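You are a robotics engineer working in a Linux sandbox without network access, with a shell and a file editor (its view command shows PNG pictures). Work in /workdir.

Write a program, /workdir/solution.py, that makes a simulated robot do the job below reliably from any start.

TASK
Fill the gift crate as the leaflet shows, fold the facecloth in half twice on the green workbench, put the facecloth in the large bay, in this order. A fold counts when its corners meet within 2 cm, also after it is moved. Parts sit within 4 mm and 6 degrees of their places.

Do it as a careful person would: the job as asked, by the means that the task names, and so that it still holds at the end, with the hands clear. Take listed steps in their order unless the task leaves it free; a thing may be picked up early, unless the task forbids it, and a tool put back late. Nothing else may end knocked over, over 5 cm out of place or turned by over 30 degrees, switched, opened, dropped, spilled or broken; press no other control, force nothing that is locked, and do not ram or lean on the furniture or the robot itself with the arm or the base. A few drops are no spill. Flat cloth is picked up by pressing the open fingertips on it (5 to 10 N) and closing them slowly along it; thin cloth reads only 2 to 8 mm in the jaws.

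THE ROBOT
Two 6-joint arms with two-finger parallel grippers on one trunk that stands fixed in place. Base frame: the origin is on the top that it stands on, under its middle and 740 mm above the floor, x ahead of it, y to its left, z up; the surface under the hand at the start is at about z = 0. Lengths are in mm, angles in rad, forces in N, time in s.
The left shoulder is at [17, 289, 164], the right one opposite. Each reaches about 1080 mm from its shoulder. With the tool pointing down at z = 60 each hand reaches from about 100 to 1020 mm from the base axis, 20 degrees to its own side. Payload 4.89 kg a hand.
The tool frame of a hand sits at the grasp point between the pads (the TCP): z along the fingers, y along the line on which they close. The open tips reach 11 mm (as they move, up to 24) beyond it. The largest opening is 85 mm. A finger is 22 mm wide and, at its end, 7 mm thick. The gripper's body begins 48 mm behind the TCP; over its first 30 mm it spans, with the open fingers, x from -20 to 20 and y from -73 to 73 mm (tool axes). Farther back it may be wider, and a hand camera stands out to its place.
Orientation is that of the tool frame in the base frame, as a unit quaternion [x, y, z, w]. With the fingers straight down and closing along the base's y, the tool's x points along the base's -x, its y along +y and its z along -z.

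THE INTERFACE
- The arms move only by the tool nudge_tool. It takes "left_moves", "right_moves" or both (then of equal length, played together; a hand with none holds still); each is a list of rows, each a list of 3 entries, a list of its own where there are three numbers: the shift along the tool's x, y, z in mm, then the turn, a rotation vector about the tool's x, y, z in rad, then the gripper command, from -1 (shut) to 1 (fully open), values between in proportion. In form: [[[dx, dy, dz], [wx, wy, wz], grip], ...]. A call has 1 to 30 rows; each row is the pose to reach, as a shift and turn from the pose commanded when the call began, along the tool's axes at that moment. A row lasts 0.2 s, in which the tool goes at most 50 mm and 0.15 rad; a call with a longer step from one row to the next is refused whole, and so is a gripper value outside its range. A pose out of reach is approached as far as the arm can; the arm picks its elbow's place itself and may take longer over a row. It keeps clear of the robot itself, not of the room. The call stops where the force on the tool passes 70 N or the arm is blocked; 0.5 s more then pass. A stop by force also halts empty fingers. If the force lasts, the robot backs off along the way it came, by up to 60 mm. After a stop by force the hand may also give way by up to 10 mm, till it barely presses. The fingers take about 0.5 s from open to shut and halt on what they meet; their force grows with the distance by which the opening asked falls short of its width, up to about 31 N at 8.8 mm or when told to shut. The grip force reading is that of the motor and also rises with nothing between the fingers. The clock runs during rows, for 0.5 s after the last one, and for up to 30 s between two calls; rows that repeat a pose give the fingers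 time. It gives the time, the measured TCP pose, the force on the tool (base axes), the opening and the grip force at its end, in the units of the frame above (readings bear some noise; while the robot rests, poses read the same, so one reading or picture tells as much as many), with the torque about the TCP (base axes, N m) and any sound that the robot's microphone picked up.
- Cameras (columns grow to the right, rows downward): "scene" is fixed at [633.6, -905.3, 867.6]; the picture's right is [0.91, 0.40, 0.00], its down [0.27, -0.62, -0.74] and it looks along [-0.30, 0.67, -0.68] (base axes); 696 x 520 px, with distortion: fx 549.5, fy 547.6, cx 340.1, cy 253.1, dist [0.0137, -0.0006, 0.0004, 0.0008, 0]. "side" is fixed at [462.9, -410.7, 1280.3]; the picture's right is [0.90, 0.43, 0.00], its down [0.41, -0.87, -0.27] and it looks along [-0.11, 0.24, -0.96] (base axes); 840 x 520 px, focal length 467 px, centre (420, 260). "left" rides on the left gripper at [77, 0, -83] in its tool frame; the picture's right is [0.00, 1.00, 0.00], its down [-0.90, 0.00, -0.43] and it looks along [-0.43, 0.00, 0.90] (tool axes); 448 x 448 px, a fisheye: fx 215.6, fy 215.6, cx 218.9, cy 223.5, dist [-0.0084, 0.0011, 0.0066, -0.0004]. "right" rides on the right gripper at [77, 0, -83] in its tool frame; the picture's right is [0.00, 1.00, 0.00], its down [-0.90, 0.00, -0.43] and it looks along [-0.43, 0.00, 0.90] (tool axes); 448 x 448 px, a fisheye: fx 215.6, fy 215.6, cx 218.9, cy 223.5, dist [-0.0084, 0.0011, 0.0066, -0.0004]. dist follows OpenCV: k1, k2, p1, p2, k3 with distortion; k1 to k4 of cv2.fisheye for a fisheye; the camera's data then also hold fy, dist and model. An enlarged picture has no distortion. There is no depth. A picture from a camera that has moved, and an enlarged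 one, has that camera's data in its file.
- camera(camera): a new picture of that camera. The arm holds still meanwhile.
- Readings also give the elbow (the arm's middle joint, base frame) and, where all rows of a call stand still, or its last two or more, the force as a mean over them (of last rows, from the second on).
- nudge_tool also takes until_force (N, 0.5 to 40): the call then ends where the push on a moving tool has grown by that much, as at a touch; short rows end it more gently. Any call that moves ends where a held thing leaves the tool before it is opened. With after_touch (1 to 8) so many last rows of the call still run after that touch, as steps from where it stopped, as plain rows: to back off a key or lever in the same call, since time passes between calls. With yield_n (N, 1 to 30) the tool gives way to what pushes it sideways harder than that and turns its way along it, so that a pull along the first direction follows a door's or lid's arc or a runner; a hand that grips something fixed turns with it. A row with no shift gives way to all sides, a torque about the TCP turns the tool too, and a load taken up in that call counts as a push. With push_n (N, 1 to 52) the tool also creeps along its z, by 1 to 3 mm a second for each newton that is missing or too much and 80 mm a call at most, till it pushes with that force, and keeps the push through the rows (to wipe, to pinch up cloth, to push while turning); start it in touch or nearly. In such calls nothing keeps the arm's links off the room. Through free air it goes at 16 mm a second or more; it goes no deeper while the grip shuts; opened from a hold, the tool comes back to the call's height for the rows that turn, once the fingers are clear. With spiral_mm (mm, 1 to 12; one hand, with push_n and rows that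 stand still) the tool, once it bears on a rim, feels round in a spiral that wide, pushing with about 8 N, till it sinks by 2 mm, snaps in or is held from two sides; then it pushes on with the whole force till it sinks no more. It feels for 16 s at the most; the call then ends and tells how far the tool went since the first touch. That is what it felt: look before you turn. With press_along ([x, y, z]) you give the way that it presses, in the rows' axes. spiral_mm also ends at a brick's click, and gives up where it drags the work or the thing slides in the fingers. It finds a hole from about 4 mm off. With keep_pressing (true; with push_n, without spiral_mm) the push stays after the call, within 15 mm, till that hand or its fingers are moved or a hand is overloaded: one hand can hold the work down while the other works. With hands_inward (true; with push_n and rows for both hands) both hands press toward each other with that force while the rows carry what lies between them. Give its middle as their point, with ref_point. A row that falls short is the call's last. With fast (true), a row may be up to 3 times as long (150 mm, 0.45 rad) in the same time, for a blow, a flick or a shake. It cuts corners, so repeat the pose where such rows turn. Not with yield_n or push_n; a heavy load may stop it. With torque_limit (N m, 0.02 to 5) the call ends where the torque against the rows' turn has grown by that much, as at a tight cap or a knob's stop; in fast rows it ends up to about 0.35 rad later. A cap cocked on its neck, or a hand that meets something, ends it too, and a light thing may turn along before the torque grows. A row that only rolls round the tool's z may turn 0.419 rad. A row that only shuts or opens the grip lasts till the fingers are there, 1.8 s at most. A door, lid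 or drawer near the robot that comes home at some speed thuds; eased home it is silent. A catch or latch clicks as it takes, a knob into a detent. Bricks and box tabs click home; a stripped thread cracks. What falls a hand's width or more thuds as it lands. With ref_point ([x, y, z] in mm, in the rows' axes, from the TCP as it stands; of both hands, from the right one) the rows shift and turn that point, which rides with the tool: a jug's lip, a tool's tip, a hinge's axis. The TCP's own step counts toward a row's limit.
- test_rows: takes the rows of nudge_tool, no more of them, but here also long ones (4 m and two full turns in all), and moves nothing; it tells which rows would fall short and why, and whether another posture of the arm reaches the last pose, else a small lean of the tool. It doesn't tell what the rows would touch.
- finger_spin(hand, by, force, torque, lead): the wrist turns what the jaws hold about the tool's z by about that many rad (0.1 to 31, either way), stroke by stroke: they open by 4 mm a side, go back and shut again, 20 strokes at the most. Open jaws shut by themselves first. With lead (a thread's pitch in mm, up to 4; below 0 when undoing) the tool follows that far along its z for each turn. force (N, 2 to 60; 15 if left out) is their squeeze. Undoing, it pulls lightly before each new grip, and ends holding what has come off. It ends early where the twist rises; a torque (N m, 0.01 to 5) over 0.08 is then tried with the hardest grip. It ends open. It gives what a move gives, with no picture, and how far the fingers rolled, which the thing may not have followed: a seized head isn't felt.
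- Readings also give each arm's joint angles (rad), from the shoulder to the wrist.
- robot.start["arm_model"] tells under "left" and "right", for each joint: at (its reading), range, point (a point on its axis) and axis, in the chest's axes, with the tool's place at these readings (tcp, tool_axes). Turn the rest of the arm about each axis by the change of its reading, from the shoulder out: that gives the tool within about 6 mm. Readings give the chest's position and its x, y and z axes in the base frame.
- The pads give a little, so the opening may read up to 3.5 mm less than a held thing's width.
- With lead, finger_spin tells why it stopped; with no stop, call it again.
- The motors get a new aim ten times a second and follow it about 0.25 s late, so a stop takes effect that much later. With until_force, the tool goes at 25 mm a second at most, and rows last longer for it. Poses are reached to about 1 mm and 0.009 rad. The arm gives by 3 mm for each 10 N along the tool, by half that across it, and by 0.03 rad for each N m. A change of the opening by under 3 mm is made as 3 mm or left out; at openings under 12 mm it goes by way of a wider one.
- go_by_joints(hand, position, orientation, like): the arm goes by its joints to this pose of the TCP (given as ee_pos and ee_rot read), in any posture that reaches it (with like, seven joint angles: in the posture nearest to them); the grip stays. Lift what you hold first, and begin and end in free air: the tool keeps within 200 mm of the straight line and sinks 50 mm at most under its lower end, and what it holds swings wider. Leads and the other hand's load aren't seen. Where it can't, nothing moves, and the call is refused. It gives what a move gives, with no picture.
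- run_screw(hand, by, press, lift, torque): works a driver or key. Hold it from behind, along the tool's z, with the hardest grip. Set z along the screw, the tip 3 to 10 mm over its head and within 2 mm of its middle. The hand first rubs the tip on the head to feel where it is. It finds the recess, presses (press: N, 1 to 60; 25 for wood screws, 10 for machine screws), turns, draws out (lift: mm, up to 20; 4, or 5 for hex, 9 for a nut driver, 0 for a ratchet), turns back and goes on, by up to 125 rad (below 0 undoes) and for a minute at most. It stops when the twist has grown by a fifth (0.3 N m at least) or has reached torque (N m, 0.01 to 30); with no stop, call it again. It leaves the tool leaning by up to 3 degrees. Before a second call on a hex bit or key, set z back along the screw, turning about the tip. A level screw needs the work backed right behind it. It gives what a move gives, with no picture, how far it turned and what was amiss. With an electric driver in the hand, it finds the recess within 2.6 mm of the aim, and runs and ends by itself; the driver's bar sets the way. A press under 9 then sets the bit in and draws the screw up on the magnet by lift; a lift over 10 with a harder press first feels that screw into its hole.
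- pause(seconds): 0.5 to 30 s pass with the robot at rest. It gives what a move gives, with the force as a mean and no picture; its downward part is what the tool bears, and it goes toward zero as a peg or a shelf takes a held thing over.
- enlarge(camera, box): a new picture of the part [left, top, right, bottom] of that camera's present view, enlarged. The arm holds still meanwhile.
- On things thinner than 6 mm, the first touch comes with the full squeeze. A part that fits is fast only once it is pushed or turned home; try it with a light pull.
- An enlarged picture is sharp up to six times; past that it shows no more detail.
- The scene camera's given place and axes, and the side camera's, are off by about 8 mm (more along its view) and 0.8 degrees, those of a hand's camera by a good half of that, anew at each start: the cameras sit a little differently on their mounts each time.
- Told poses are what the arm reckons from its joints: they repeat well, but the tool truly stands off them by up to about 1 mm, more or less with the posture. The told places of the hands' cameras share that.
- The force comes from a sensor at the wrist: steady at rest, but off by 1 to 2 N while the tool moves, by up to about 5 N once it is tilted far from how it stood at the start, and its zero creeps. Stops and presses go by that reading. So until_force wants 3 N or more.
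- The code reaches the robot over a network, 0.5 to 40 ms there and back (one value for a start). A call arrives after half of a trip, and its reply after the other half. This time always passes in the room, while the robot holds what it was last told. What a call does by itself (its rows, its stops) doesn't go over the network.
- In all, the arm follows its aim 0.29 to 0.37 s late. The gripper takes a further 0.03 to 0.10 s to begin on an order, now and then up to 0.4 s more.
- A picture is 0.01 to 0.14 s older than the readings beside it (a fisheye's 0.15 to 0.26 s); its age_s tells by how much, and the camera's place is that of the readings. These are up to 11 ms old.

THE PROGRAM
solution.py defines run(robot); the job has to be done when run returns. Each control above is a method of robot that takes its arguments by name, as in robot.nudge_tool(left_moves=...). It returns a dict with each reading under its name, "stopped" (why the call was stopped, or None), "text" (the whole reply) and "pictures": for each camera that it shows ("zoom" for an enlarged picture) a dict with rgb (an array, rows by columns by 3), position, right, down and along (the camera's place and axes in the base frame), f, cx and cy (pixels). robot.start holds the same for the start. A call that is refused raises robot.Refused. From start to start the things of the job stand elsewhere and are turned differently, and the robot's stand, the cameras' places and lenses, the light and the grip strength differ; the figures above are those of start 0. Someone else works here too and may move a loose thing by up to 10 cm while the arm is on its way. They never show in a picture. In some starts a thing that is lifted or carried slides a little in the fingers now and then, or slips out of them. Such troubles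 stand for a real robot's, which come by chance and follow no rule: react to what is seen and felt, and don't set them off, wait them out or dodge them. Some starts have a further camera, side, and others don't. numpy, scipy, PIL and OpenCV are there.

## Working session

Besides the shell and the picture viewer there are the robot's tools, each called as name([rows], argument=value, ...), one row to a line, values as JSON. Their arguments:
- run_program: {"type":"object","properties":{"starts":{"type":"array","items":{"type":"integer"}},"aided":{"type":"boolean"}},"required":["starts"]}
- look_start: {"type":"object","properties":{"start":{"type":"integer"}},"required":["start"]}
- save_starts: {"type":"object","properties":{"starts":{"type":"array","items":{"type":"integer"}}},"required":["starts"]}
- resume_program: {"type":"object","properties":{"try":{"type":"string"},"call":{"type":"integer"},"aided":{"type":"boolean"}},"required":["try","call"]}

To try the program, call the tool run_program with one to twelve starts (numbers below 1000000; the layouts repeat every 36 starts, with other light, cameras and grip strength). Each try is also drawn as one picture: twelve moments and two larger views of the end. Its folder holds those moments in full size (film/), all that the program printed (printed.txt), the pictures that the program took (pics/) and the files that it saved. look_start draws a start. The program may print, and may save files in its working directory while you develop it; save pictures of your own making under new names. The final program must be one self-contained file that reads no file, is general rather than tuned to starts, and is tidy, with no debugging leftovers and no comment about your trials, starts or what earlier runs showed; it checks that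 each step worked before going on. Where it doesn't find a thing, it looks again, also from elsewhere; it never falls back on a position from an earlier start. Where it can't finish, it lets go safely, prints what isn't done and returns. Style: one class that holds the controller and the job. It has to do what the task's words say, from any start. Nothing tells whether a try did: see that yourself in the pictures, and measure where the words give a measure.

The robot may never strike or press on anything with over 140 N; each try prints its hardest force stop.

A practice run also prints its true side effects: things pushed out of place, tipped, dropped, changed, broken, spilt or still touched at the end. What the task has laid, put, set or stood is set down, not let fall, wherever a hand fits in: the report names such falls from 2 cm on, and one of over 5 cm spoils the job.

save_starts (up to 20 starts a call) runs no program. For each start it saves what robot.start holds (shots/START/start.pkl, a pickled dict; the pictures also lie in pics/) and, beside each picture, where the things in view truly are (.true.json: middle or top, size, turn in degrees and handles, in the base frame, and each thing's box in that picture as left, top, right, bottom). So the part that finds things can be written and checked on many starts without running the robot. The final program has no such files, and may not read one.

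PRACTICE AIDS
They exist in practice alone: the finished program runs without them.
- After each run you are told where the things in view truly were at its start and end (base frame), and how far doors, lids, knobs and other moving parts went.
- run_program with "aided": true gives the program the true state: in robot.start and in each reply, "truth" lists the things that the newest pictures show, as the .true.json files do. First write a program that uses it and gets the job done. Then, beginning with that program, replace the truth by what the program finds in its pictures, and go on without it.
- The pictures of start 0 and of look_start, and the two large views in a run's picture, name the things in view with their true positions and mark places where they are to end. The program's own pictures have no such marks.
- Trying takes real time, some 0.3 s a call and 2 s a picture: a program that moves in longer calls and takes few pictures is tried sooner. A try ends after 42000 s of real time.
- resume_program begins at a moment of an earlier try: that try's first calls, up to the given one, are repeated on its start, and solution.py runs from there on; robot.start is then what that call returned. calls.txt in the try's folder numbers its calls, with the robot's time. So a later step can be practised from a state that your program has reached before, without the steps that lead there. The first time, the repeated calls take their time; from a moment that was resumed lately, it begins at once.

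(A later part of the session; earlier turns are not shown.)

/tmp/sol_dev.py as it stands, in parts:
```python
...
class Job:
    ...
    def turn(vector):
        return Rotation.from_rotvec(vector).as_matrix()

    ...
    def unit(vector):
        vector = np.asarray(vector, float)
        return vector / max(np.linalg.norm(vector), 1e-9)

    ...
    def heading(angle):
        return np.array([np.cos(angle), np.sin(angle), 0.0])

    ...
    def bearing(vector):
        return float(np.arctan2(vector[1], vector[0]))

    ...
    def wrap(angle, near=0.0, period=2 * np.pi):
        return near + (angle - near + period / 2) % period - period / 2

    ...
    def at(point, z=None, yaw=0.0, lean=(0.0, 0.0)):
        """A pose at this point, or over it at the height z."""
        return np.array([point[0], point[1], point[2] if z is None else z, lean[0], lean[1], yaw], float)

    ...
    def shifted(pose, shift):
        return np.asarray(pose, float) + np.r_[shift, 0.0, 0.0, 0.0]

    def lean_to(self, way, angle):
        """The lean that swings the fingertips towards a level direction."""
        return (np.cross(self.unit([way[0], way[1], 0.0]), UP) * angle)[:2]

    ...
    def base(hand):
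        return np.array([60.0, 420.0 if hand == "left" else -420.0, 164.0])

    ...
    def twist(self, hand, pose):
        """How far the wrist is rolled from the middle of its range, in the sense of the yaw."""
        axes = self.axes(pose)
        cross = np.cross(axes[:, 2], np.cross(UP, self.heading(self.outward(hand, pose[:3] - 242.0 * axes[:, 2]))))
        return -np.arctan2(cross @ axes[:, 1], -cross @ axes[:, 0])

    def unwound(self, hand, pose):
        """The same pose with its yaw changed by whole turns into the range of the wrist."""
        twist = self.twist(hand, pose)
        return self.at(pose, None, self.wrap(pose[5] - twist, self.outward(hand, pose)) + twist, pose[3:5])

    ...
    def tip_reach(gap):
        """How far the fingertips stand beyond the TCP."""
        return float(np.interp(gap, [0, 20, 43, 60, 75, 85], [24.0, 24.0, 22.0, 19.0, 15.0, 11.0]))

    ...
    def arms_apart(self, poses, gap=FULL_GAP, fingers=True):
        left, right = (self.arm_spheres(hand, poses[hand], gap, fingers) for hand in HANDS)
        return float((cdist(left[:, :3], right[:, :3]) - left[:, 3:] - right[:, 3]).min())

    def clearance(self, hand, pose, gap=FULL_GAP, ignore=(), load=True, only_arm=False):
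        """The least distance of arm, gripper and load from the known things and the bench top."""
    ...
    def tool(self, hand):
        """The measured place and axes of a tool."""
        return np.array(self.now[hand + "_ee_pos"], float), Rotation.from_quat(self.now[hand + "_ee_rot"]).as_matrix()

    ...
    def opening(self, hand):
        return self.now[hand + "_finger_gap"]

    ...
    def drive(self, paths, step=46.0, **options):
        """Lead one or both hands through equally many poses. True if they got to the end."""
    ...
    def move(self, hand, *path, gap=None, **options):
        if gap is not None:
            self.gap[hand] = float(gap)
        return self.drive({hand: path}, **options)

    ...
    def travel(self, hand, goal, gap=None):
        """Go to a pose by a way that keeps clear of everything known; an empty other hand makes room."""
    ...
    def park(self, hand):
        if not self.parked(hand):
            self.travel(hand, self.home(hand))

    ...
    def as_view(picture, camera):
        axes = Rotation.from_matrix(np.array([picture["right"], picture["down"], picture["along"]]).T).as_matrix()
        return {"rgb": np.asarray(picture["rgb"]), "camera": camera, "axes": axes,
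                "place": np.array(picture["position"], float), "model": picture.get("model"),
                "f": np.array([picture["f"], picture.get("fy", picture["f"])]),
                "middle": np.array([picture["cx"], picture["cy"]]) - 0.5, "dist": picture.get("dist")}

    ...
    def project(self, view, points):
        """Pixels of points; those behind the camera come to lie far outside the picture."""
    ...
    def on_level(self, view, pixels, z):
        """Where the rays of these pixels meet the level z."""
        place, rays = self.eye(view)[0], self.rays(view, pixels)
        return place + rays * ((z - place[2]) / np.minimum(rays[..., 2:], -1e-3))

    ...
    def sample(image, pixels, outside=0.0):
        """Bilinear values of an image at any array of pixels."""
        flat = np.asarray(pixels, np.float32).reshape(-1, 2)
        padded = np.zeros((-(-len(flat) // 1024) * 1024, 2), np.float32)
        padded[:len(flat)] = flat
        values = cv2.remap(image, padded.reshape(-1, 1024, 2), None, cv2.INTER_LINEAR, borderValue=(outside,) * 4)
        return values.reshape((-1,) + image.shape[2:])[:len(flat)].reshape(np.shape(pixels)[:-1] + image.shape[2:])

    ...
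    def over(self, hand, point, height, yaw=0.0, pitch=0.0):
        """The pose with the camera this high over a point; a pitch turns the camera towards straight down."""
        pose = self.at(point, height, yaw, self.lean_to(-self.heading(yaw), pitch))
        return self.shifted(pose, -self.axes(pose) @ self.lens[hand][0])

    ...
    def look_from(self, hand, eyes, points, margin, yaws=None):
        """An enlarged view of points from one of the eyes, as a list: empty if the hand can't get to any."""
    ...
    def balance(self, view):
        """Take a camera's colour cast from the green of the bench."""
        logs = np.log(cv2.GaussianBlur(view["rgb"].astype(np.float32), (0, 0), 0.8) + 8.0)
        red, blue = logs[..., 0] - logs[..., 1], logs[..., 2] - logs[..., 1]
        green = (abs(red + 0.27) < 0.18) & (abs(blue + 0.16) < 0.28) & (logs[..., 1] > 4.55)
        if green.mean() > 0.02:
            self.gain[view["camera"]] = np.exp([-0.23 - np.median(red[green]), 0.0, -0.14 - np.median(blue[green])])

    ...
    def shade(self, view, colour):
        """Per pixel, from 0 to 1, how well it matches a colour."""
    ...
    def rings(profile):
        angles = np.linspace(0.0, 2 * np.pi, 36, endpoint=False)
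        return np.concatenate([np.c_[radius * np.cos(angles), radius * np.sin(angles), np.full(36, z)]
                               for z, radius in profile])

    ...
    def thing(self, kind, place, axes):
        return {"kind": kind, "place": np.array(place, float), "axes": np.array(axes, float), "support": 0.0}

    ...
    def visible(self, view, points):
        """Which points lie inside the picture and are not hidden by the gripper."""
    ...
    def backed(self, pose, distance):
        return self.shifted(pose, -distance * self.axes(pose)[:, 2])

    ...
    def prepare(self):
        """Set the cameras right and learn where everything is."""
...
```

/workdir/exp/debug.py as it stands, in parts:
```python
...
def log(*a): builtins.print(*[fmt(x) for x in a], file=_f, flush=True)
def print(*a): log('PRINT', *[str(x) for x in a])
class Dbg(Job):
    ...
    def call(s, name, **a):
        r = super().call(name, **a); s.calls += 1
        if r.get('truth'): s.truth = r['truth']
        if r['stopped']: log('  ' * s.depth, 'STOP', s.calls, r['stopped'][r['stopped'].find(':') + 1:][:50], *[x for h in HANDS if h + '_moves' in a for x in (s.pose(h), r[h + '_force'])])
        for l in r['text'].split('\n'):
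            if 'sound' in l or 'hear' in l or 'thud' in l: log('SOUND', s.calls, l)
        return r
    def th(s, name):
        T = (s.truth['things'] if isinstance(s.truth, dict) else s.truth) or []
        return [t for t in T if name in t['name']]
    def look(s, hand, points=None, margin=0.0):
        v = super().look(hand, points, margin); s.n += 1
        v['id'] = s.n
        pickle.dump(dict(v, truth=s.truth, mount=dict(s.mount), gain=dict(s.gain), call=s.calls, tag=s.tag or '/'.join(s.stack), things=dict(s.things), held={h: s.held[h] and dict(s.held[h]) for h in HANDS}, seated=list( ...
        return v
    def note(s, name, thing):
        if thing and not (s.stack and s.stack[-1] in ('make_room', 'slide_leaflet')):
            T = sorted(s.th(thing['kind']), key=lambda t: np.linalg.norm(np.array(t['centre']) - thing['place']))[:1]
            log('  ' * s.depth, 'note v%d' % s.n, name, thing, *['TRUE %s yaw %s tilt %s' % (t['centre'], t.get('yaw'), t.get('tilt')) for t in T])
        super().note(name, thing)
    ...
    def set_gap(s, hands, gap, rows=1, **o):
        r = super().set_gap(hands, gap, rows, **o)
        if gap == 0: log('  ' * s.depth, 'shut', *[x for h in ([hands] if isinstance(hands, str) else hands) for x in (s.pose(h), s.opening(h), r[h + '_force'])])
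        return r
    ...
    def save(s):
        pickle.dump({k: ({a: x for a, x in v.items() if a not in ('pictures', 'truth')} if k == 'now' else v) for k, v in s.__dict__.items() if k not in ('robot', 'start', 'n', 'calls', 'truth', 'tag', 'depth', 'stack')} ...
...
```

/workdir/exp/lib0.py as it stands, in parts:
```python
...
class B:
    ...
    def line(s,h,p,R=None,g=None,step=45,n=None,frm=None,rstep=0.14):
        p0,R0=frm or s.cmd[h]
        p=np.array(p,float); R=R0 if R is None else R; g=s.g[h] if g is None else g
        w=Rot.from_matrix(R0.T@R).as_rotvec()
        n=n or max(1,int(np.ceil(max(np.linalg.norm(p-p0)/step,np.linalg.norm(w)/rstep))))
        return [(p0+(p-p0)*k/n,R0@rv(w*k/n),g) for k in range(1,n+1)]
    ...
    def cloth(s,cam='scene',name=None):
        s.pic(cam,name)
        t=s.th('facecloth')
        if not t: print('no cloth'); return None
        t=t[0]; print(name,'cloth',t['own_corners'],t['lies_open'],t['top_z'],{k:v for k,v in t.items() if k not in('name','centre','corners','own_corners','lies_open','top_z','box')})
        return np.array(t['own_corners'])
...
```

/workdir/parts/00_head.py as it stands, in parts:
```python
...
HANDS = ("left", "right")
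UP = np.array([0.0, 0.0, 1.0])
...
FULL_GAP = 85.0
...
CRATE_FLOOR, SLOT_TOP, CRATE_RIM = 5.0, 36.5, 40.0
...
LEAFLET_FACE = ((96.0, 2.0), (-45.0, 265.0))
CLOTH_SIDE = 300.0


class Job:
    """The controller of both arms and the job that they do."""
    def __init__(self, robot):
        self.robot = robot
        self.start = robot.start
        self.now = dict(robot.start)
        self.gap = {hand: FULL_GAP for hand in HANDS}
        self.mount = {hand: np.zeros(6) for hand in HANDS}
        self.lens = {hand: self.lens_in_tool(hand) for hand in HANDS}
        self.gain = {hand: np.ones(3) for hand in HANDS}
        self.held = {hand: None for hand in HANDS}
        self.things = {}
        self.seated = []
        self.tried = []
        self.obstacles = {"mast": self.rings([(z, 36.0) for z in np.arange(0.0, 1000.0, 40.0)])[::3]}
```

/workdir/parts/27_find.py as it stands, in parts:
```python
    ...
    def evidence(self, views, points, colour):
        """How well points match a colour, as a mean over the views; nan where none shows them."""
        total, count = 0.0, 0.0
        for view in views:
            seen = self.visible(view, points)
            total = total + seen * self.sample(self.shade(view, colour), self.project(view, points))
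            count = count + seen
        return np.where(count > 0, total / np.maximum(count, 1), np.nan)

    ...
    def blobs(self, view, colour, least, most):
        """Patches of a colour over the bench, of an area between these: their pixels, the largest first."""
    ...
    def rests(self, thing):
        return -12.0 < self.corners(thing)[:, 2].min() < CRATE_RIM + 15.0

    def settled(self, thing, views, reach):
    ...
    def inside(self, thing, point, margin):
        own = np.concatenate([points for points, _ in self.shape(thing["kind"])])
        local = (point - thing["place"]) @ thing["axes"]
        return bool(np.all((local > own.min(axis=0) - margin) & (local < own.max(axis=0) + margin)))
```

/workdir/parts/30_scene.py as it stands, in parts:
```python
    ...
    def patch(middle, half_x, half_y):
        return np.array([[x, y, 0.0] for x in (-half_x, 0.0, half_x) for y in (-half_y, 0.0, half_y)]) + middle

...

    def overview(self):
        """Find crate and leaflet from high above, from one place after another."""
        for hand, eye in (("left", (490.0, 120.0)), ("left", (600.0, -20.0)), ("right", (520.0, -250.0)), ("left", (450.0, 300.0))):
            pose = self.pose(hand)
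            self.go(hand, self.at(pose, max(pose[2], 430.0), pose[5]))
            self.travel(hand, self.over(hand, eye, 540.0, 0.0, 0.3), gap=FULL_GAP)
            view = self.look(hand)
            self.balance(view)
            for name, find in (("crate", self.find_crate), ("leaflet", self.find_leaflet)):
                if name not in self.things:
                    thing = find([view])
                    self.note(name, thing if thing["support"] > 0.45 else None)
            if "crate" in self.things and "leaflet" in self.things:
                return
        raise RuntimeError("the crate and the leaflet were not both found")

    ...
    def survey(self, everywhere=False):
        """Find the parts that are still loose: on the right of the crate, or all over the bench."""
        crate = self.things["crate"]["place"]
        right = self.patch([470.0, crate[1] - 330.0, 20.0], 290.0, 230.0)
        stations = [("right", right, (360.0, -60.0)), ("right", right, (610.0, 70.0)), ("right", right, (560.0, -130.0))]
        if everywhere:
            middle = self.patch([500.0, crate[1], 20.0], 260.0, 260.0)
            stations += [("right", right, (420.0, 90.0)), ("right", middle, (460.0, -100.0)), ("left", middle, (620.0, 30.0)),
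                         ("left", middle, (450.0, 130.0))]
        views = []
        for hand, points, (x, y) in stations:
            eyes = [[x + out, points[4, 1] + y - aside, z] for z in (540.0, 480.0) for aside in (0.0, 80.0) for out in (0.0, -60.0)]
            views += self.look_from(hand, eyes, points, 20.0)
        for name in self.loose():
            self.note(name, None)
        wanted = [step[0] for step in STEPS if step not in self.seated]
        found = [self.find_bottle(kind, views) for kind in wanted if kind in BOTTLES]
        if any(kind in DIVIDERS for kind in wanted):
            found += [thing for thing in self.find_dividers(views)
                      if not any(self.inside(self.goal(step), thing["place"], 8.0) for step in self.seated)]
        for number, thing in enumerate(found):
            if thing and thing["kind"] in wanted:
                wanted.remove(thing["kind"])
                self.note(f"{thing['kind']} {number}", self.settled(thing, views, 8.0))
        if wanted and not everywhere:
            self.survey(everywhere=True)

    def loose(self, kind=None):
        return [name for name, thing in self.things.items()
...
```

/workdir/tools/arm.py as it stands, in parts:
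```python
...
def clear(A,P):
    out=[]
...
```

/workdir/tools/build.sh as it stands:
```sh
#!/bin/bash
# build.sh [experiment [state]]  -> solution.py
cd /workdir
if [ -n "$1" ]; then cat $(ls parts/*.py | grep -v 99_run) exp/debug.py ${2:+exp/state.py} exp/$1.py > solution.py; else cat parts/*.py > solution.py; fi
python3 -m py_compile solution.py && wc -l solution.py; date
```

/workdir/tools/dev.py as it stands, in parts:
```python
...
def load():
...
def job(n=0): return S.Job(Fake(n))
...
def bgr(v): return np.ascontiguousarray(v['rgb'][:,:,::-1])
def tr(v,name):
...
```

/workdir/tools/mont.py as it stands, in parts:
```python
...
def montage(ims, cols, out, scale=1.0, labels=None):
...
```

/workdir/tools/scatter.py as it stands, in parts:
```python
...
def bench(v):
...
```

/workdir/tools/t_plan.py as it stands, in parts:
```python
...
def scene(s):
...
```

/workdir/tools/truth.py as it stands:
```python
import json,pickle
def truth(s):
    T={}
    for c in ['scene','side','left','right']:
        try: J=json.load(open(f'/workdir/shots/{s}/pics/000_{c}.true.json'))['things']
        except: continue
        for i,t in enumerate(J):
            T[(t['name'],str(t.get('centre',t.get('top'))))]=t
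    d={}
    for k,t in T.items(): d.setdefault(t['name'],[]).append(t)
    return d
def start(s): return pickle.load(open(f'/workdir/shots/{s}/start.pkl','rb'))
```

View /workdir/view/a.png

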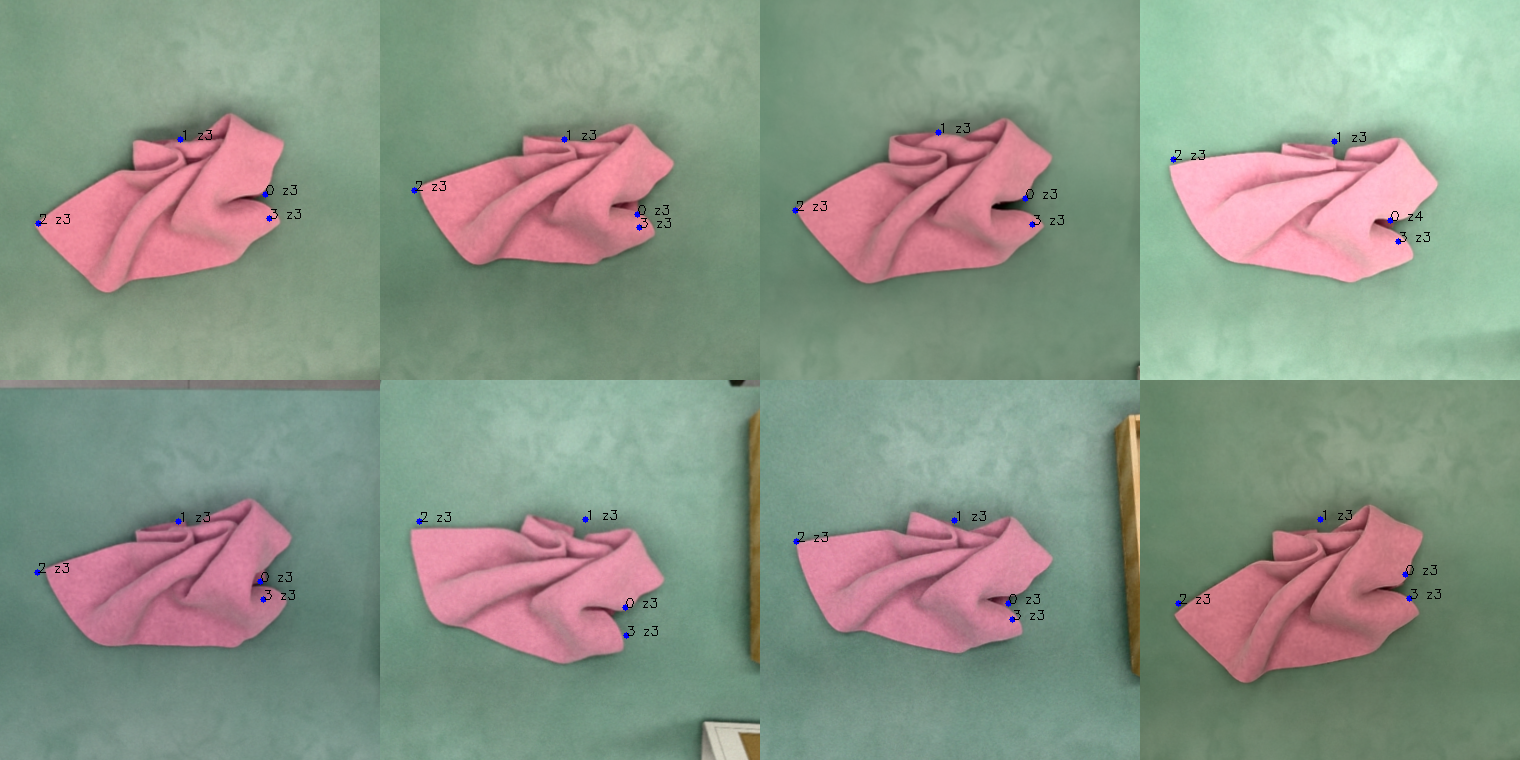

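```bash
cd /workdir/tools && cat t_plan.py | head -30; cat > t_x.py <<'E'
from dev import *
j=job(0); print(np.array(j.start['arm_model']['right']['range']).T)
for s in range(36):
    T=truth(s); b=T['green workbench'][0]; c=T['pine gift crate'][0]; f=T['facecloth'][0]; L=[v[0] for k,v in T.items() if 'leaflet' in k]
    print(s,b['top'][:2],b['yaw'],c['centre'][:2],c['yaw'],(L[0]['centre'][:2],L[0]['yaw']) if L else None,f['centre'][:2],f['own_corners'][3][:2],round(np.hypot(f['own_corners'][3][0]-60,f['own_corners'][3][1]+420)))
E
python3 t_x.py | tr -d ' ' | sed 's/\.0//g'
```

```text
from dev import *
import time
def scene(s):
    j=job(s); T=truth(s)
    for k in (s%36,s%36+36):
        if k<40:
            for n,l in truth(k).items(): 
                if len(l)>len(T.get(n,[])): T[n]=l
    for n,l in T.items():
        for i,t in enumerate(l):
            if n.split()[0] in ('facecloth','green','large','board'): continue
            th=tthing(j,t)
            if th['kind'] in S.BOTTLES and t['tilt']>45: th['axes']=j.turn([0,0,np.radians(t['yaw'])])@j.turn([np.pi/2,0,0])
            j.note(th['kind'] if th['kind'] in('crate','leaflet') else f"{th['kind']} {i}",th)
    return j
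if __name__=='__main__':
  for s in range(36):
    j=scene(s); t0=time.time()
    if 'leaflet' not in j.things: print(s,'no leaflet'); continue
    r={n:round(j.plan_pick(n)['room']) for n in j.loose()}
    out=[]
    def fake(shift,j=j):
        o=j.travel; 
        def stop(h,p,gap=None): out.append((shift[:2].tolist(),h,p.round(1).tolist())); raise KeyError
        j.travel=stop; return S.Job.slide_leaflet(j,shift)
    j.slide_leaflet=fake
    try: j.make_room(j.loose())
    except KeyError: pass
    if min(r.values())<8: print(s,{k:v for k,v in r.items() if v<8},out,'%.0fs'%(time.time()-t0),flush=True)
[[-2.97-1.6603-1.15-2.97-35]
[2.971.950.2.864.762.9735]]
0[300,30]90[515,-50]90([212,-105],80)[432,234][335,197]676
1[350,80]90[558,6]95([236,-42],76)[524,361][458,282]807
2[300,30]90[516,-31]78([189,-76],82)[513,338][461,271]799
3[350,-20]90[559,-109]86([222,-118],82)[523,285][495,206]762
4[350,130]90[554,58]89([235,39],82)[524,447][492,371]901
5[350,80]90[563,11]85None[534,371][499,303]846
6[300,-20]90[504,-104]86None[480,242][441,177]708
7[350,80]90[570,10]92None[551,316][501,255]806
8[350,30]90[563,-36]83([212,-115],86)[465,332][417,268]775
9[300,80]90[501,2]93([198,-50],93)[430,373][316,351]812
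10[350,80]90[568,-4]92([227,-20],71)[581,328][464,312]836
11[300,-20]90[510,-93]95([188,-118],96)[451,310][414,241]750
12[300,30]90[494,-37]90([197,-71],88)[453,342][377,290]778
13[350,80]90[569,7]86None[558,339][476,270]806
14[300,30]90[510,-41]91([190,-69],88)[395,276][349,212]695
15[350,80]90[551,16]92([222,-44],96)[507,291][415,248]756
16[350,80]90[566,-22]88([225,-65],86)[577,327][509,289]839
17[350,-70]90[562,-142]87([268,-194],93)[530,206][496,124]697
18[350,80]90[561,7]95([236,-32],96)[562,362][462,320]842
19[350,80]90[561,-7]93([251,-19],93)[465,292][422,233]747
20[300,30]90[507,-56]91None[453,341][408,271]774
21[300,30]90[496,-58]91None[412,285][362,217]705
22[350,30]90[540,-60]90([223,-109],83)[436,255][382,199]698
23[300,130]90[490,40]90([185,-14],94)[470,445][409,404]895
24[350,80]90[540,-10]90([238,-45],108)[454,352][423,268]778
25[300,30]90[511,-44]90([189,-101],90)[423,347][370,283]768
26[350,-20]90[550,-95]92([249,-118],82)[504,291][453,223]754
27[350,80]90[566,8]79None[498,372][460,291]816
28[350,80]90[540,-10]90([232,-50],81)[447,305][398,242]743
29[350,-20]90[556,-88]84([221,-127],96)[565,250][536,177]764
30[300,-20]90[490,-110]90([194,-136],87)[449,218][384,162]666
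31[350,80]90[571,11]82([217,-9],83)[502,409][439,332]842
32[350,80]90[565,8]95None[448,390][351,337]811
33[350,-20]90[564,-85]94([239,-128],100)[531,223][482,161]718
34[350,80]90[550,-16]87([247,-46],91)[533,369][511,301]850
35[350,80]90[540,-4]90([212,-55],95)[577,358][471,324]850
```

```bash
cd /workdir && python3 - <<'E'
p='parts/00_head.py'; s=open(p).read()
s=s.replace("CLOTH_SIDE = 300.0\n","""CLOTH_SIDE = 300.0
# A pinch: the opening it starts with, and how far it lies from the side and from the held edge of the cloth.
PINCH_GAP, PINCH_ASIDE, PINCH_INSET = 50.0, 24.0, 33.0
""")
s=s.replace("""        self.things = {}
""","""        self.things = {}
        self.bench = np.zeros((0, 2), np.float32)
        self.cloth = None
""")
open(p,'w').write(s)
p='parts/30_scene.py'; s=open(p).read()
s=s.replace("""            self.balance(view)
            for name""","""            self.balance(view)
            self.widen_bench(view)
            for name""")
s=s.replace("""    def overview(self):""","""    def widen_bench(self, view):
        \"\"\"Add what a view shows of the green top to the known outline of the bench.\"\"\"
        green = cv2.morphologyEx((self.shade(view, "bench") > 0.5).astype(np.uint8), cv2.MORPH_OPEN, np.ones((5, 5)))
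        for contour in sorted(cv2.findContours(green, cv2.RETR_EXTERNAL, cv2.CHAIN_APPROX_SIMPLE)[0], key=cv2.contourArea)[-1:]:
            points = self.on_level(view, contour[:, 0], 0.0)[:, :2]
            points = np.r_[self.bench, points[np.abs(points).max(axis=1) < 900.0]].astype(np.float32)
            self.bench = cv2.convexHull(points)[:, 0]

    def bench_room(self, points):
        \"\"\"How far the outermost of these points lies inside the edge of the bench.\"\"\"
        return min(cv2.pointPolygonTest(self.bench, point[:2], True) for point in np.atleast_2d(points).tolist())

    def overview(self):""")
s=s.replace("""        for name in self.loose():
            self.note(name, None)
""","""        for view in views:
            self.widen_bench(view)
        for name in self.loose():
            self.note(name, None)
""")
open(p,'w').write(s)
p='parts/27_find.py'; s=open(p).read()
s=s.replace("""        return -12.0 < self.corners(thing)[:, 2].min() < CRATE_RIM + 15.0
""","""        \"\"\"Whether a part could be where it seems to be: on the bench, and not just drawn on the leaflet.\"\"\"
        return (-12.0 < self.corners(thing)[:, 2].min() < CRATE_RIM + 15.0 and self.bench_room(thing["place"]) > -10.0
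                and not self.inside(self.things["leaflet"], thing["place"] * [1.0, 1.0, 0.0] + UP * 20.0, -2.0))
""")
open(p,'w').write(s)
E
cat > parts/40_cloth.py <<'E'

    # ------------------------------------------------------------------ seeing the cloth

    def find_cloth(self):
        """The middle of the cloth, searched for from one place after another."""
        for eye in ((480.0, 330.0), (560.0, 150.0), (420.0, 520.0), (520.0, -80.0)):
            self.travel("left", self.over("left", eye, 540.0, 0.0, 0.3), gap=FULL_GAP)
            view = self.look("left")
            self.widen_bench(view)
            for pixels in self.blobs(view, "pink", 7000.0, 150000.0):
                return self.on_level(view, pixels.mean(axis=0), 10.0) * [1.0, 1.0, 0.0]
        raise RuntimeError("the facecloth was not found")

    def cloth_outline(self, view, level):
        """The outline of the cloth on a level, anticlockwise in steps of 2 mm; None unless the view shows all of it."""
        pink = cv2.resize(self.shade(view, "pink"), None, fx=2, fy=2, interpolation=cv2.INTER_LINEAR) > 0.5
        contours = cv2.findContours(cv2.morphologyEx(pink.astype(np.uint8), cv2.MORPH_OPEN, np.ones((3, 3))),
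                                    cv2.RETR_EXTERNAL, cv2.CHAIN_APPROX_NONE)[0]
        if not contours:
            return None
        outline = self.on_level(view, (max(contours, key=cv2.contourArea)[:, 0] - 0.5) / 2, level)
        area = cv2.contourArea(outline[:, :2].astype(np.float32), True)
        if abs(area) < 7000.0 or not self.visible(view, outline).all():
            return None
        outline = ndimage.gaussian_filter1d(outline[::int(np.sign(area))], 1.5, axis=0, mode="wrap") * [1.0, 1.0, 0.0]
        closed = np.r_[outline, outline[:1]]
        run = np.r_[0.0, np.cumsum(np.linalg.norm(np.diff(closed, axis=0), axis=1))]
        return np.stack([np.interp(np.arange(0.0, run[-1], 2.0), run, column) for column in closed.T], axis=1)

    def see_cloth(self, half=230.0, level=4.0):
        """Look at the cloth from above and give its outline."""
        for _ in range(4):
            middle = self.find_cloth() if self.cloth is None else self.cloth
            eyes = [middle + [x, 0.0, z] for z in (500.0, 440.0) for x in (0.0, -60.0, 60.0, -120.0)]
            views = self.look_from("left", eyes, self.patch(middle, half, half), 0.0)
            outline = self.cloth_outline(views[0], level) if views else None
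            self.cloth = None if outline is None else (outline.min(axis=0) + outline.max(axis=0)) / 2
            if outline is not None and np.linalg.norm(self.cloth - middle) < 70.0:
                return outline
            half = 270.0
        raise RuntimeError("the facecloth cannot be made out")

    def tip(self, outline, index):
        """An outline at one of its places: the lines to both sides, and how much it looks like a corner of the cloth."""
        sides, crookedness = {}, 0.0
        for sense in (1, -1):
            points = outline[(index + sense * np.arange(3, 24)) % len(outline)]
            way = np.linalg.svd(points - points.mean(axis=0), full_matrices=False)[2][0]
            sides[sense] = way * np.sign(way @ (points[-1] - points[0]))
            crookedness += np.std(points @ np.cross(UP, way))
        angle = (self.bearing(sides[-1]) - self.bearing(sides[1])) % (2 * np.pi)
        return {"index": index, "point": outline[index], "sides": sides, "angle": angle,
                "merit": -abs(angle - np.pi / 2) - 0.3 * crookedness}

    def cloth_tips(self, outline):
        """The pointed places of an outline, the likeliest corner first."""
        angles = 0.0
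        for steps in (6, 14):
            ahead, behind = np.roll(outline, -steps, axis=0) - outline, np.roll(outline, steps, axis=0) - outline
            angles = angles + (np.arctan2(behind[:, 1], behind[:, 0]) - np.arctan2(ahead[:, 1], ahead[:, 0])) % (2 * np.pi) / 2
        indices = np.flatnonzero((angles == ndimage.minimum_filter1d(angles, 21, mode="wrap")) & (angles < 2.45))
        return sorted((self.tip(outline, index) for index in indices), key=lambda tip: -tip["merit"])

    def neighbours(self, outline):
        """Pairs of places that may be the two ends of one edge, the likeliest first; the outline runs from the one to the other."""
        tips, pairs = self.cloth_tips(outline), []
        for first, second in itertools.permutations(tips, 2):
            run = 2.0 * ((second["index"] - first["index"]) % len(outline))
            if 130.0 < np.linalg.norm(second["point"] - first["point"]) < CLOTH_SIDE + 25.0:
                merits = sorted((first["merit"], second["merit"]))
                pairs.append((0.5 * merits[0] + 1.5 * merits[1] - abs(run - CLOTH_SIDE) / 100.0, first, second))
        for tip, sense in itertools.product(tips[:2], (1, -1)):
            other = self.tip(outline, (tip["index"] + sense * 120) % len(outline))
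            if np.linalg.norm(other["point"] - tip["point"]) > 130.0:
                pairs.append((1.5 * tip["merit"] - 1.5, *(tip, other)[::sense]))
        return [pair[1:] for pair in sorted(pairs, key=lambda pair: -pair[0])]

    @staticmethod
    def rectangle(outline):
        """The places where an outline comes nearest to the corners of its bounding rectangle, and how well it fills them."""
        points = outline[:, :2].astype(np.float32)
        frame = cv2.minAreaRect(points)
        indices = np.sort(cdist(cv2.boxPoints(frame), points).argmin(axis=1))
        return indices, cv2.contourArea(points) / np.prod(frame[1])

    # ------------------------------------------------------------------ handling the cloth with both hands

    def pinch_place(self, corner, along, sense):
        """Where the fingers pinch near a corner, and the way along the held edge; sense 1 has the cloth to its left."""
        return corner + PINCH_ASIDE * along + PINCH_INSET * sense * np.cross(UP, along), along

    def pinch_pose(self, hand, place, along, lean, flip):
        """The pose with the shut fingertips at a place, closing across a way and swung towards it."""
        pose = self.at(place, None, self.bearing(along) + flip * np.pi, self.lean_to(along, lean))
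        return self.unwound(hand, self.backed(pose, self.tip_reach(0.0)))

    def stance(self, places, flips):
        """Poses of the hands for these places and ways, leant as little as will do; None if no lean helps."""
        options = []
        for hand, (place, along) in places.items():
            poses = [self.pinch_pose(hand, place, along, lean, flips[hand]) for lean in (0.0, 0.15, 0.3, 0.45, 0.6)]
            options.append([pose for pose in poses if abs(self.twist(hand, pose)) < 2.9 and self.clearance(hand, pose, PINCH_GAP) > 10.0])
            if not options[-1]:
                return None
        for poses in sorted(itertools.product(*options), key=lambda poses: sum(pose[3:5] @ pose[3:5] for pose in poses)):
            if len(poses) < 2 or self.arms_apart(dict(zip(places, poses)), PINCH_GAP) > 22.0:
                return dict(zip(places, poses))
        return None

    def stances(self, stations, flips):
        """The stances at a row of stations; None unless they and the ways between them are clear."""
        found = []
        for places in stations:
            found.append(self.stance(places, flips))
            if found[-1] is None:
                return None
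        for before, after in zip(found, found[1:]):
            for share in (0.25, 0.5, 0.75):
                poses = {hand: before[hand] + share * (after[hand] - before[hand]) for hand in before}
                if (min(self.clearance(hand, pose, PINCH_GAP) for hand, pose in poses.items()) < 4.0
                        or max(abs(after[hand][5] - before[hand][5]) for hand in before) > 3.3
                        or (len(poses) > 1 and self.arms_apart(poses, PINCH_GAP) < 12.0)):
                    return None
        return found

    @staticmethod
    def station(frame, width, ahead, height):
        """The places of both hands in a frame: the right one's origin, the way to the left one, the way to the cloth."""
        origin, across, back = frame
        place = origin + ahead * back + height * UP
        return {"left": (place + width * across, -across), "right": (place, across)}

    def footprint_room(self, frame, width, near, far):
        """How far cloth that lies between two distances ahead of a frame keeps from the things and the edge of the bench."""
        origin, across, back = frame
        half = np.array([width / 2 + PINCH_ASIDE, (far - near) / 2])
        middle = origin + width / 2 * across + (near + far) / 2 * back
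        corners = [middle + x * half[0] * across + y * half[1] * back for x in (-1, 1) for y in (-1, 1)]
        others = np.r_[self.obstacles["crate"][::3], self.obstacles["leaflet"][:29], self.rings([(0.0, 110.0)]) + self.base("left")]
        return min(self.bench_room(corners), (np.abs((others - middle) @ np.c_[across, back]) - half).max(axis=1).min())

    def frames(self, sense, width, near, far):
        """Frames that leave room for the cloth, those first that the right arm reaches best."""
        ranked, crate = [], self.things["crate"]["place"]
        for x, y, angle in itertools.product(np.arange(200.0, 720.0, 30.0), np.arange(150.0, 320.0, 15.0), (0.0, 0.3, -0.3)):
            frame = (np.array([x, crate[1] + y, 0.0]), self.heading(np.pi / 2 + angle), -sense * self.heading(angle))
            room = self.footprint_room(frame, width, near, far)
            reach = max(np.linalg.norm((frame[0] + ahead * frame[2] - self.base("right"))[:2]) for ahead in (0.0, far))
            if room > 15.0:
                ranked.append((min(room, 45.0) - max(reach - 740.0, 0.0) / 4.0 - 30.0 * abs(angle) - abs(x - 450.0) / 50.0, len(ranked), frame))
        return [frame for _, _, frame in sorted(ranked, reverse=True)]

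    def plan_pair(self, first, second, path, span):
        """How to pinch an edge that runs from one tip to another and lead it along a path of distances ahead and heights."""
        places = (self.pinch_place(first["point"], first["sides"][1], 1), self.pinch_place(second["point"], second["sides"][-1], -1))
        width, plans = np.linalg.norm(places[0][0] - places[1][0]), []
        for sense, left_flip, right_flip in itertools.product((1, -1), (0, 1), (0, 1)):
            grips, flips = dict(zip(HANDS[::-sense], places)), {"left": left_flip, "right": right_flip}
            start = [{hand: (grips[hand][0] + UP * height, grips[hand][1]) for hand in HANDS} for height in (0.0, 90.0)]
            stances = self.stances(start, flips)
            if stances:
                swing = abs(self.wrap(self.bearing(grips["left"][0] - grips["right"][0]) - np.pi / 2))
                cost = swing + sum(4.0 * np.linalg.norm(pose[3:5]) for pose in stances[0].values()) + left_flip + right_flip
                plans.append((cost, sense, flips, start))
        for _, sense, flips, start in sorted(plans, key=lambda plan: plan[0]):
            for frame in self.frames(sense, max(width, span[2]), *span[:2])[:60:3]:
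                stances = self.stances(start + [self.station(frame, width, *point) for point in path], flips)
                if stances:
                    return {"stances": stances, "frame": frame, "flips": flips, "width": width}
        return None

    def lead(self, stances, step=22.0):
        if not self.drive({hand: [stance[hand] for stance in stances] for hand in stances[0]}, step=step):
            raise RuntimeError(f"the arms were stopped: {self.now['stopped']}")

    def pinch(self, low, high, push=7.0):
        """Press the open fingertips on the cloth and shut them slowly."""
        for hand in high:
            self.travel(hand, high[hand], gap=PINCH_GAP)
        self.lead([{hand: self.shifted(pose, UP * 18.0) for hand, pose in low.items()}], 30.0)
        for hand, pose in low.items():
            self.move(hand, self.shifted(pose, -UP * 12.0), step=4.0, until_force=4.0)
        self.set_gap(list(low), 0.0, rows=5, push_n=push)

    def holds_cloth(self, hands):
        return all(self.opening(hand) > 1.0 for hand in hands)

    def release(self, hands):
        self.set_gap(hands, PINCH_GAP + 8.0, rows=3)
        self.lead([{hand: self.shifted(self.pose(hand), UP * rise) for hand in hands} for rise in (30.0, 110.0)], 25.0)

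    def stand_by(self):
        """Take the right arm out of the view of the cloth."""
        self.park("right")

    def spread(self, outline):
        """Lift the cloth by what seems an edge, pull that straight, and draw the cloth down on the bench."""
        length = CLOTH_SIDE - PINCH_INSET - PINCH_GAP / 2
        path = [(length + 30.0, length + 50.0), (length + 25.0, length - 5.0), (50.0, 30.0), (0.0, 8.0)]
        plan = next(filter(None, (self.plan_pair(*pair, path, (-PINCH_INSET, CLOTH_SIDE - 10.0, CLOTH_SIDE - 2 * PINCH_ASIDE))
                                  for pair in self.neighbours(outline)[:4])), None)
        if plan is None:
            raise RuntimeError("the hands cannot both reach the facecloth")
        frame, stances = plan["frame"], plan["stances"]
        self.pinch(*stances[:2])
        self.lead(stances[1:3])
        pose = self.pose("left")
        self.move("left", self.shifted(pose, (380.0 - plan["width"]) * frame[1]), step=5.0, until_force=4.0)
        width = plan["width"] + (self.pose("left") - pose)[:3] @ frame[1] - 6.0
        stances = self.stances([self.station(frame, width, *point) for point in path], plan["flips"])
        self.lead(stances)
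        self.release(HANDS)
        self.stand_by()
        self.cloth = frame[0] + width / 2 * frame[1] + 120.0 * frame[2]
        return width

    def fold(self, outline, pairs, length):
        """Lift the cloth by an edge, lay its far half down backwards and bring the edge forward on it."""
        hanging = length - PINCH_INSET - PINCH_GAP / 2
        path = [(-PINCH_INSET - 25.0, hanging + 35.0), (-PINCH_INSET - 20.0, hanging - 5.0), (length / 2 - PINCH_INSET, hanging - length / 2),
                (80.0, 75.0), (35.0, 45.0), (0.0, 14.0)]
        plan = next(filter(None, (self.plan_pair(*pair, path, (-PINCH_INSET - 20.0, length / 2, 0.0)) for pair in pairs)), None)
        if plan is None:
            raise RuntimeError("the hands cannot both reach the facecloth")
        frame, stances = plan["frame"], plan["stances"]
        self.pinch(*stances[:2])
        self.lead(stances[1:3])
        self.lead(stances[3:5], 16.0)
        self.lead(stances[5:], 12.0)
        self.release(HANDS)
        self.stand_by()
        self.cloth = frame[0] + plan["width"] / 2 * frame[1] + 45.0 * frame[2]
        return plan
E
cat >> exp/debug.py <<'E'

class Cl(Dbg):
    k = 0
    def snap(s, tag, half=230):
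        c = np.mean([s.tool(h)[0] for h in HANDS], axis=0); c[2] = max(c[2] - 110, 40)
        v = s.as_view(s.scene, 'scene'); p = s.project(v, c); r = half * v['f'][0] / np.linalg.norm(c - v['place'])
        box = [int(max(p[0] - r, 0)), int(max(p[1] - r, 0)), int(min(p[0] + r, 695)), int(min(p[1] + r, 519))]
        r = s.call('enlarge', camera='scene', box=box); s.k += 1
        cv2.imwrite('snap%02d_%s.jpg' % (s.k, tag), np.asarray(r['pictures']['zoom']['rgb'])[:, :, ::-1]); s.cl('snap ' + tag)
    def cl(s, tag):
        for t in s.th('facecloth'): log('CLOTH', tag, 'v%d' % s.n, 'call', s.calls, 't', s.now['time_s'], str(np.array(t['own_corners']).astype(int).tolist()).replace(' ', ''), t['lies_open'], t['top_z'])
    def lead(s, stances, step=22.0):
        super().lead(stances, step); log('  lead', s.calls, *[x for h in stances[0] for x in (s.pose(h), s.now[h + '_force'], s.opening(h))])
        if s.snaps and s.gap['left'] == 0: s.snap('lead')
    def see_cloth(s, *a, **k):
        o = super().see_cloth(*a, **k); s.cl('see'); s.save(); return o
    snaps = False
E
cat > exp/c2.py <<'E'

def run(robot):
    s = Cl(robot); s.scene = dict(robot.start['pictures']['scene'], rgb=np.zeros((1, 1, 3))); s.snaps = True
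    try:
        s.prepare(); s.park('right')
        for it in range(4):
            o = s.see_cloth(); idx, fill = s.rectangle(o); P = o[idx]; L = np.linalg.norm(P - np.roll(P, 1, 0), axis=1); log('RECT', L, fill)
            if fill > 0.9 and abs(L - 300).max() < 20: break
            log('WIDTH', s.spread(o))
        else: return
        def pairs(o):
            idx, fill = s.rectangle(o); P = o[idx]; L = np.linalg.norm(P - np.roll(P, -1, 0), axis=1); log('RECT', L, fill)
            T = [{'point': P[i], 'sides': {1: s.unit(P[(i + 1) % 4] - P[i]), -1: s.unit(P[i - 1] - P[i])}} for i in range(4)]
            return [(T[i], T[(i + 1) % 4], L[i]) for i in range(4)]
        E = sorted(pairs(o), key=lambda e: (e[0]['point'] + e[1]['point'])[0])
        s.fold(o, [e[:2] for e in E], 300.0)
        o = s.see_cloth()
        E = sorted([e for e in pairs(o) if e[2] < 220], key=lambda e: (e[0]['point'] + e[1]['point'])[1])
        s.fold(o, [e[:2] for e in E], 300.0)
        o = s.see_cloth(170.0); pairs(o)
    except Exception: log(traceback.format_exc())
    log('END', s.calls, s.now['time_s'])
E
cd tools; cat > t_x.py <<'E'
from t_plan import *
import time
ims=[]
for s in (3,11,17,26,29,30,33,39):
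    v=pickle.load(open('/workdir/runs/007_start%d/v001.pkl'%s,'rb')); j=scene(s); j.balance(j.as_view(j.start['pictures']['left'],'left')); v.setdefault('gap',85.); v.setdefault('tool',(v['place']+[0,0,500],np.eye(3))); v.pop('tint',0)
    b=truth(s)['green workbench'][0]['top']; j.bench=np.array([[b[0]+x*395,b[1]+y*595] for x,y in((-1,-1),(1,-1),(1,1),(-1,1))],np.float32)
    t=tr(v,'facecloth')[0]; c=np.array(t['centre'])
    g=np.stack(np.meshgrid(c[0]-np.arange(-190,190,1.0),c[1]-np.arange(-190,190,1.0),[4.0],indexing='ij'),-1)[:,:,0]
    im=j.sample(bgr(v),j.project(v,g)); px=lambda k:(int(c[1]-k[1]+190),int(c[0]-k[0]+190))
    o=j.cloth_outline(v,4.0)
    for q in j.cloth_tips(o): cv2.putText(im,'%.1f'%q['merit'],px(q['point']),0,.45,(0,0,0),1)
    for (a,b),col in zip(j.neighbours(o),((255,0,0),(0,255,255))):
        P=[j.pinch_place(a['point'],a['sides'][1],1),j.pinch_place(b['point'],b['sides'][-1],-1)]
        for p,al in P: n=np.cross([0,0,1],al)*25; cv2.line(im,px(p-n),px(p+n),col,2)
    ims.append(im)
    if 'leaflet' not in j.things: continue
    t0=time.time(); length=242; path=[(length + 30.0, length + 50.0), (length + 25.0, length - 5.0), (50.0, 30.0), (0.0, 8.0)]
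    p=j.plan_pair(*j.neighbours(o)[0],path,(-33,290,252))
    print(s,round(time.time()-t0,1),p and (np.array(p['frame']).round(1).tolist(),p['flips'],round(p['width']),[round(np.linalg.norm(x['right'][3:5]),2).item() for x in p['stances']]))
montage(ims,4,'/workdir/view/a.png',1)
E
python3 t_x.py
```

```text
3 0.3 ([[530.0, 146.0, 0.0], [0.0, 1.0, 0.0], [-1.0, -0.0, -0.0]], {'left': 0, 'right': 0}, 191, [0.0, 0.0, 0.0, 0.0, 0.0, 0.0])
11 0.3 ([[500.0, 177.0, 0.0], [0.0, 1.0, 0.0], [-1.0, -0.0, -0.0]], {'left': 0, 'right': 0}, 187, [0.0, 0.0, 0.0, 0.0, 0.0, 0.0])
17 0.3 ([[530.0, 143.0, 0.0], [0.0, 1.0, 0.0], [-1.0, -0.0, -0.0]], {'left': 0, 'right': 0}, 189, [0.0, 0.0, 0.0, 0.0, 0.0, 0.0])
26 0.3 ([[530.0, 145.0, 0.0], [0.0, 1.0, 0.0], [-1.0, -0.0, -0.0]], {'left': 0, 'right': 0}, 197, [0.0, 0.0, 0.0, 0.0, 0.0, 0.0])
29 0.3 ([[530.0, 167.0, 0.0], [0.0, 1.0, 0.0], [-1.0, -0.0, -0.0]], {'left': 0, 'right': 0}, 180, [0.0, 0.0, 0.0, 0.0, 0.0, 0.0])
30 0.3 ([[530.0, 145.0, 0.0], [0.0, 1.0, 0.0], [-1.0, -0.0, -0.0]], {'left': 0, 'right': 0}, 189, [0.0, 0.0, 0.0, 0.0, 0.0, 0.0])
33 0.3 ([[530.0, 170.0, 0.0], [0.0, 1.0, 0.0], [-1.0, -0.0, -0.0]], {'left': 0, 'right': 0}, 187, [0.0, 0.0, 0.0, 0.0, 0.0, 0.0])
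39 0.3 ([[530.0, 146.0, 0.0], [0.0, 1.0, 0.0], [-1.0, -0.0, -0.0]], {'left': 0, 'right': 0}, 191, [0.0, 0.0, 0.0, 0.0, 0.0, 0.0])
```

View /workdir/view/a.png

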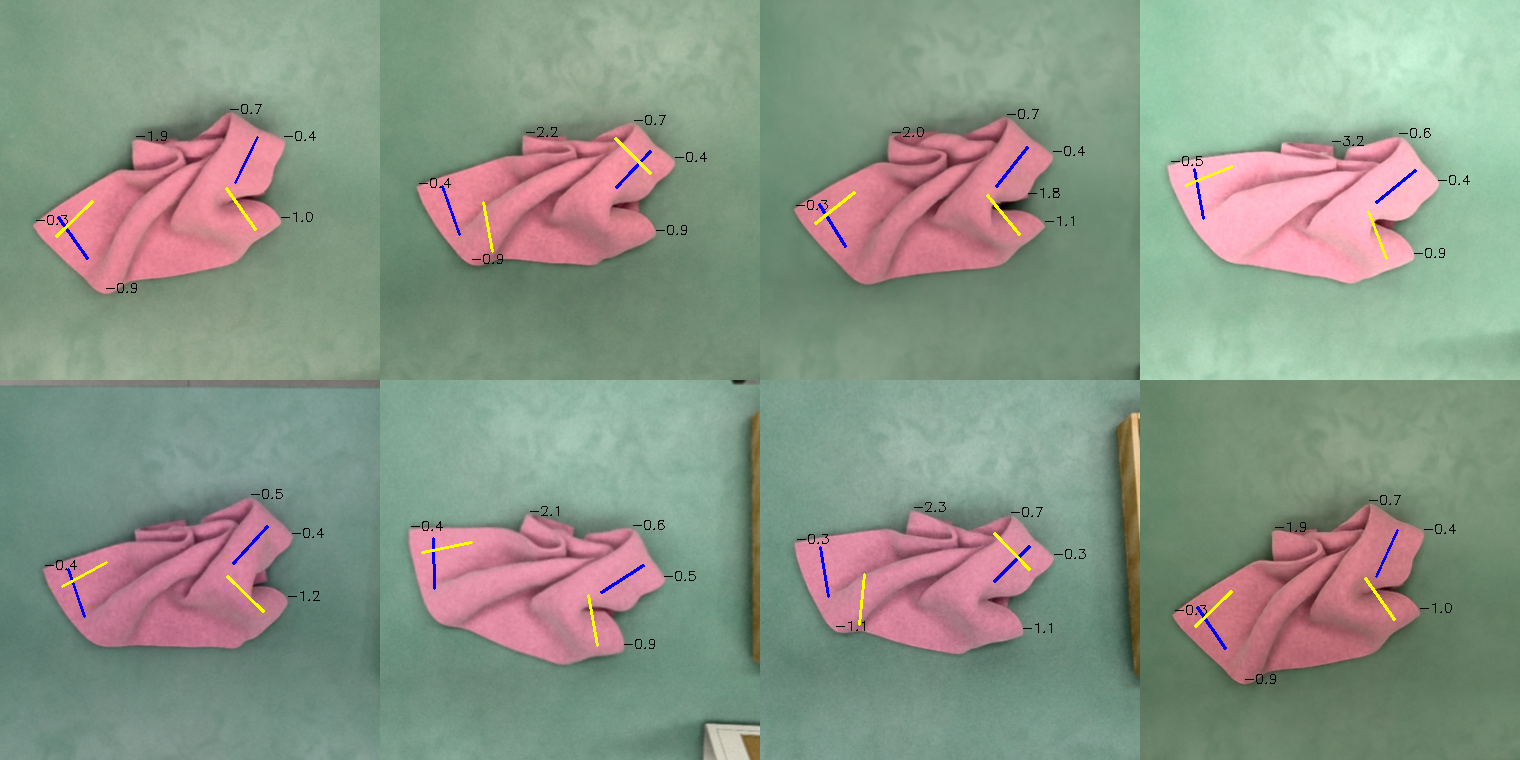

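```bash
cd /workdir && python3 - <<'E'
p='parts/40_cloth.py'; s=open(p).read()
a=s.index("    def pinch_place"); b=s.index("    def pinch_pose")
s=s[:a]+'''    def pinch_place(self, tip, sense):
        """Where the fingers pinch near a tip, and the way along the held edge, which leaves the tip in this sense."""
        along = tip["sides"][sense]
        inward = self.turn(UP * sense * np.arctan2(PINCH_INSET, PINCH_ASIDE) * min(tip["angle"] / (np.pi / 2), 1.0)) @ along
        return tip["point"] + np.hypot(PINCH_ASIDE, PINCH_INSET) * inward, along

'''+s[b:]
s=s.replace('''places = (self.pinch_place(first["point"], first["sides"][1], 1), self.pinch_place(second["point"], second["sides"][-1], -1))''','''places = (self.pinch_place(first, 1), self.pinch_place(second, -1))''')
s=s.replace("abs(run - CLOTH_SIDE) / 100.0","abs(run - CLOTH_SIDE) / self.runweight")
open(p,'w').write(s)
p='exp/c2.py'; s=open(p).read()
s=s.replace("T = [{'point': P[i], ","T = [{'angle': 1.57, 'point': P[i], ")
s=s.replace("s.prepare(); s.park('right')","s.prepare(); s.park('right'); s.runweight = 300.0 if abs(s.things['crate']['place'][1] - 4) < 8 else 35.0")
open(p,'w').write(s)
E
tools/build.sh c2
```

```text
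1785 solution.py
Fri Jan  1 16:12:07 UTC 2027
```

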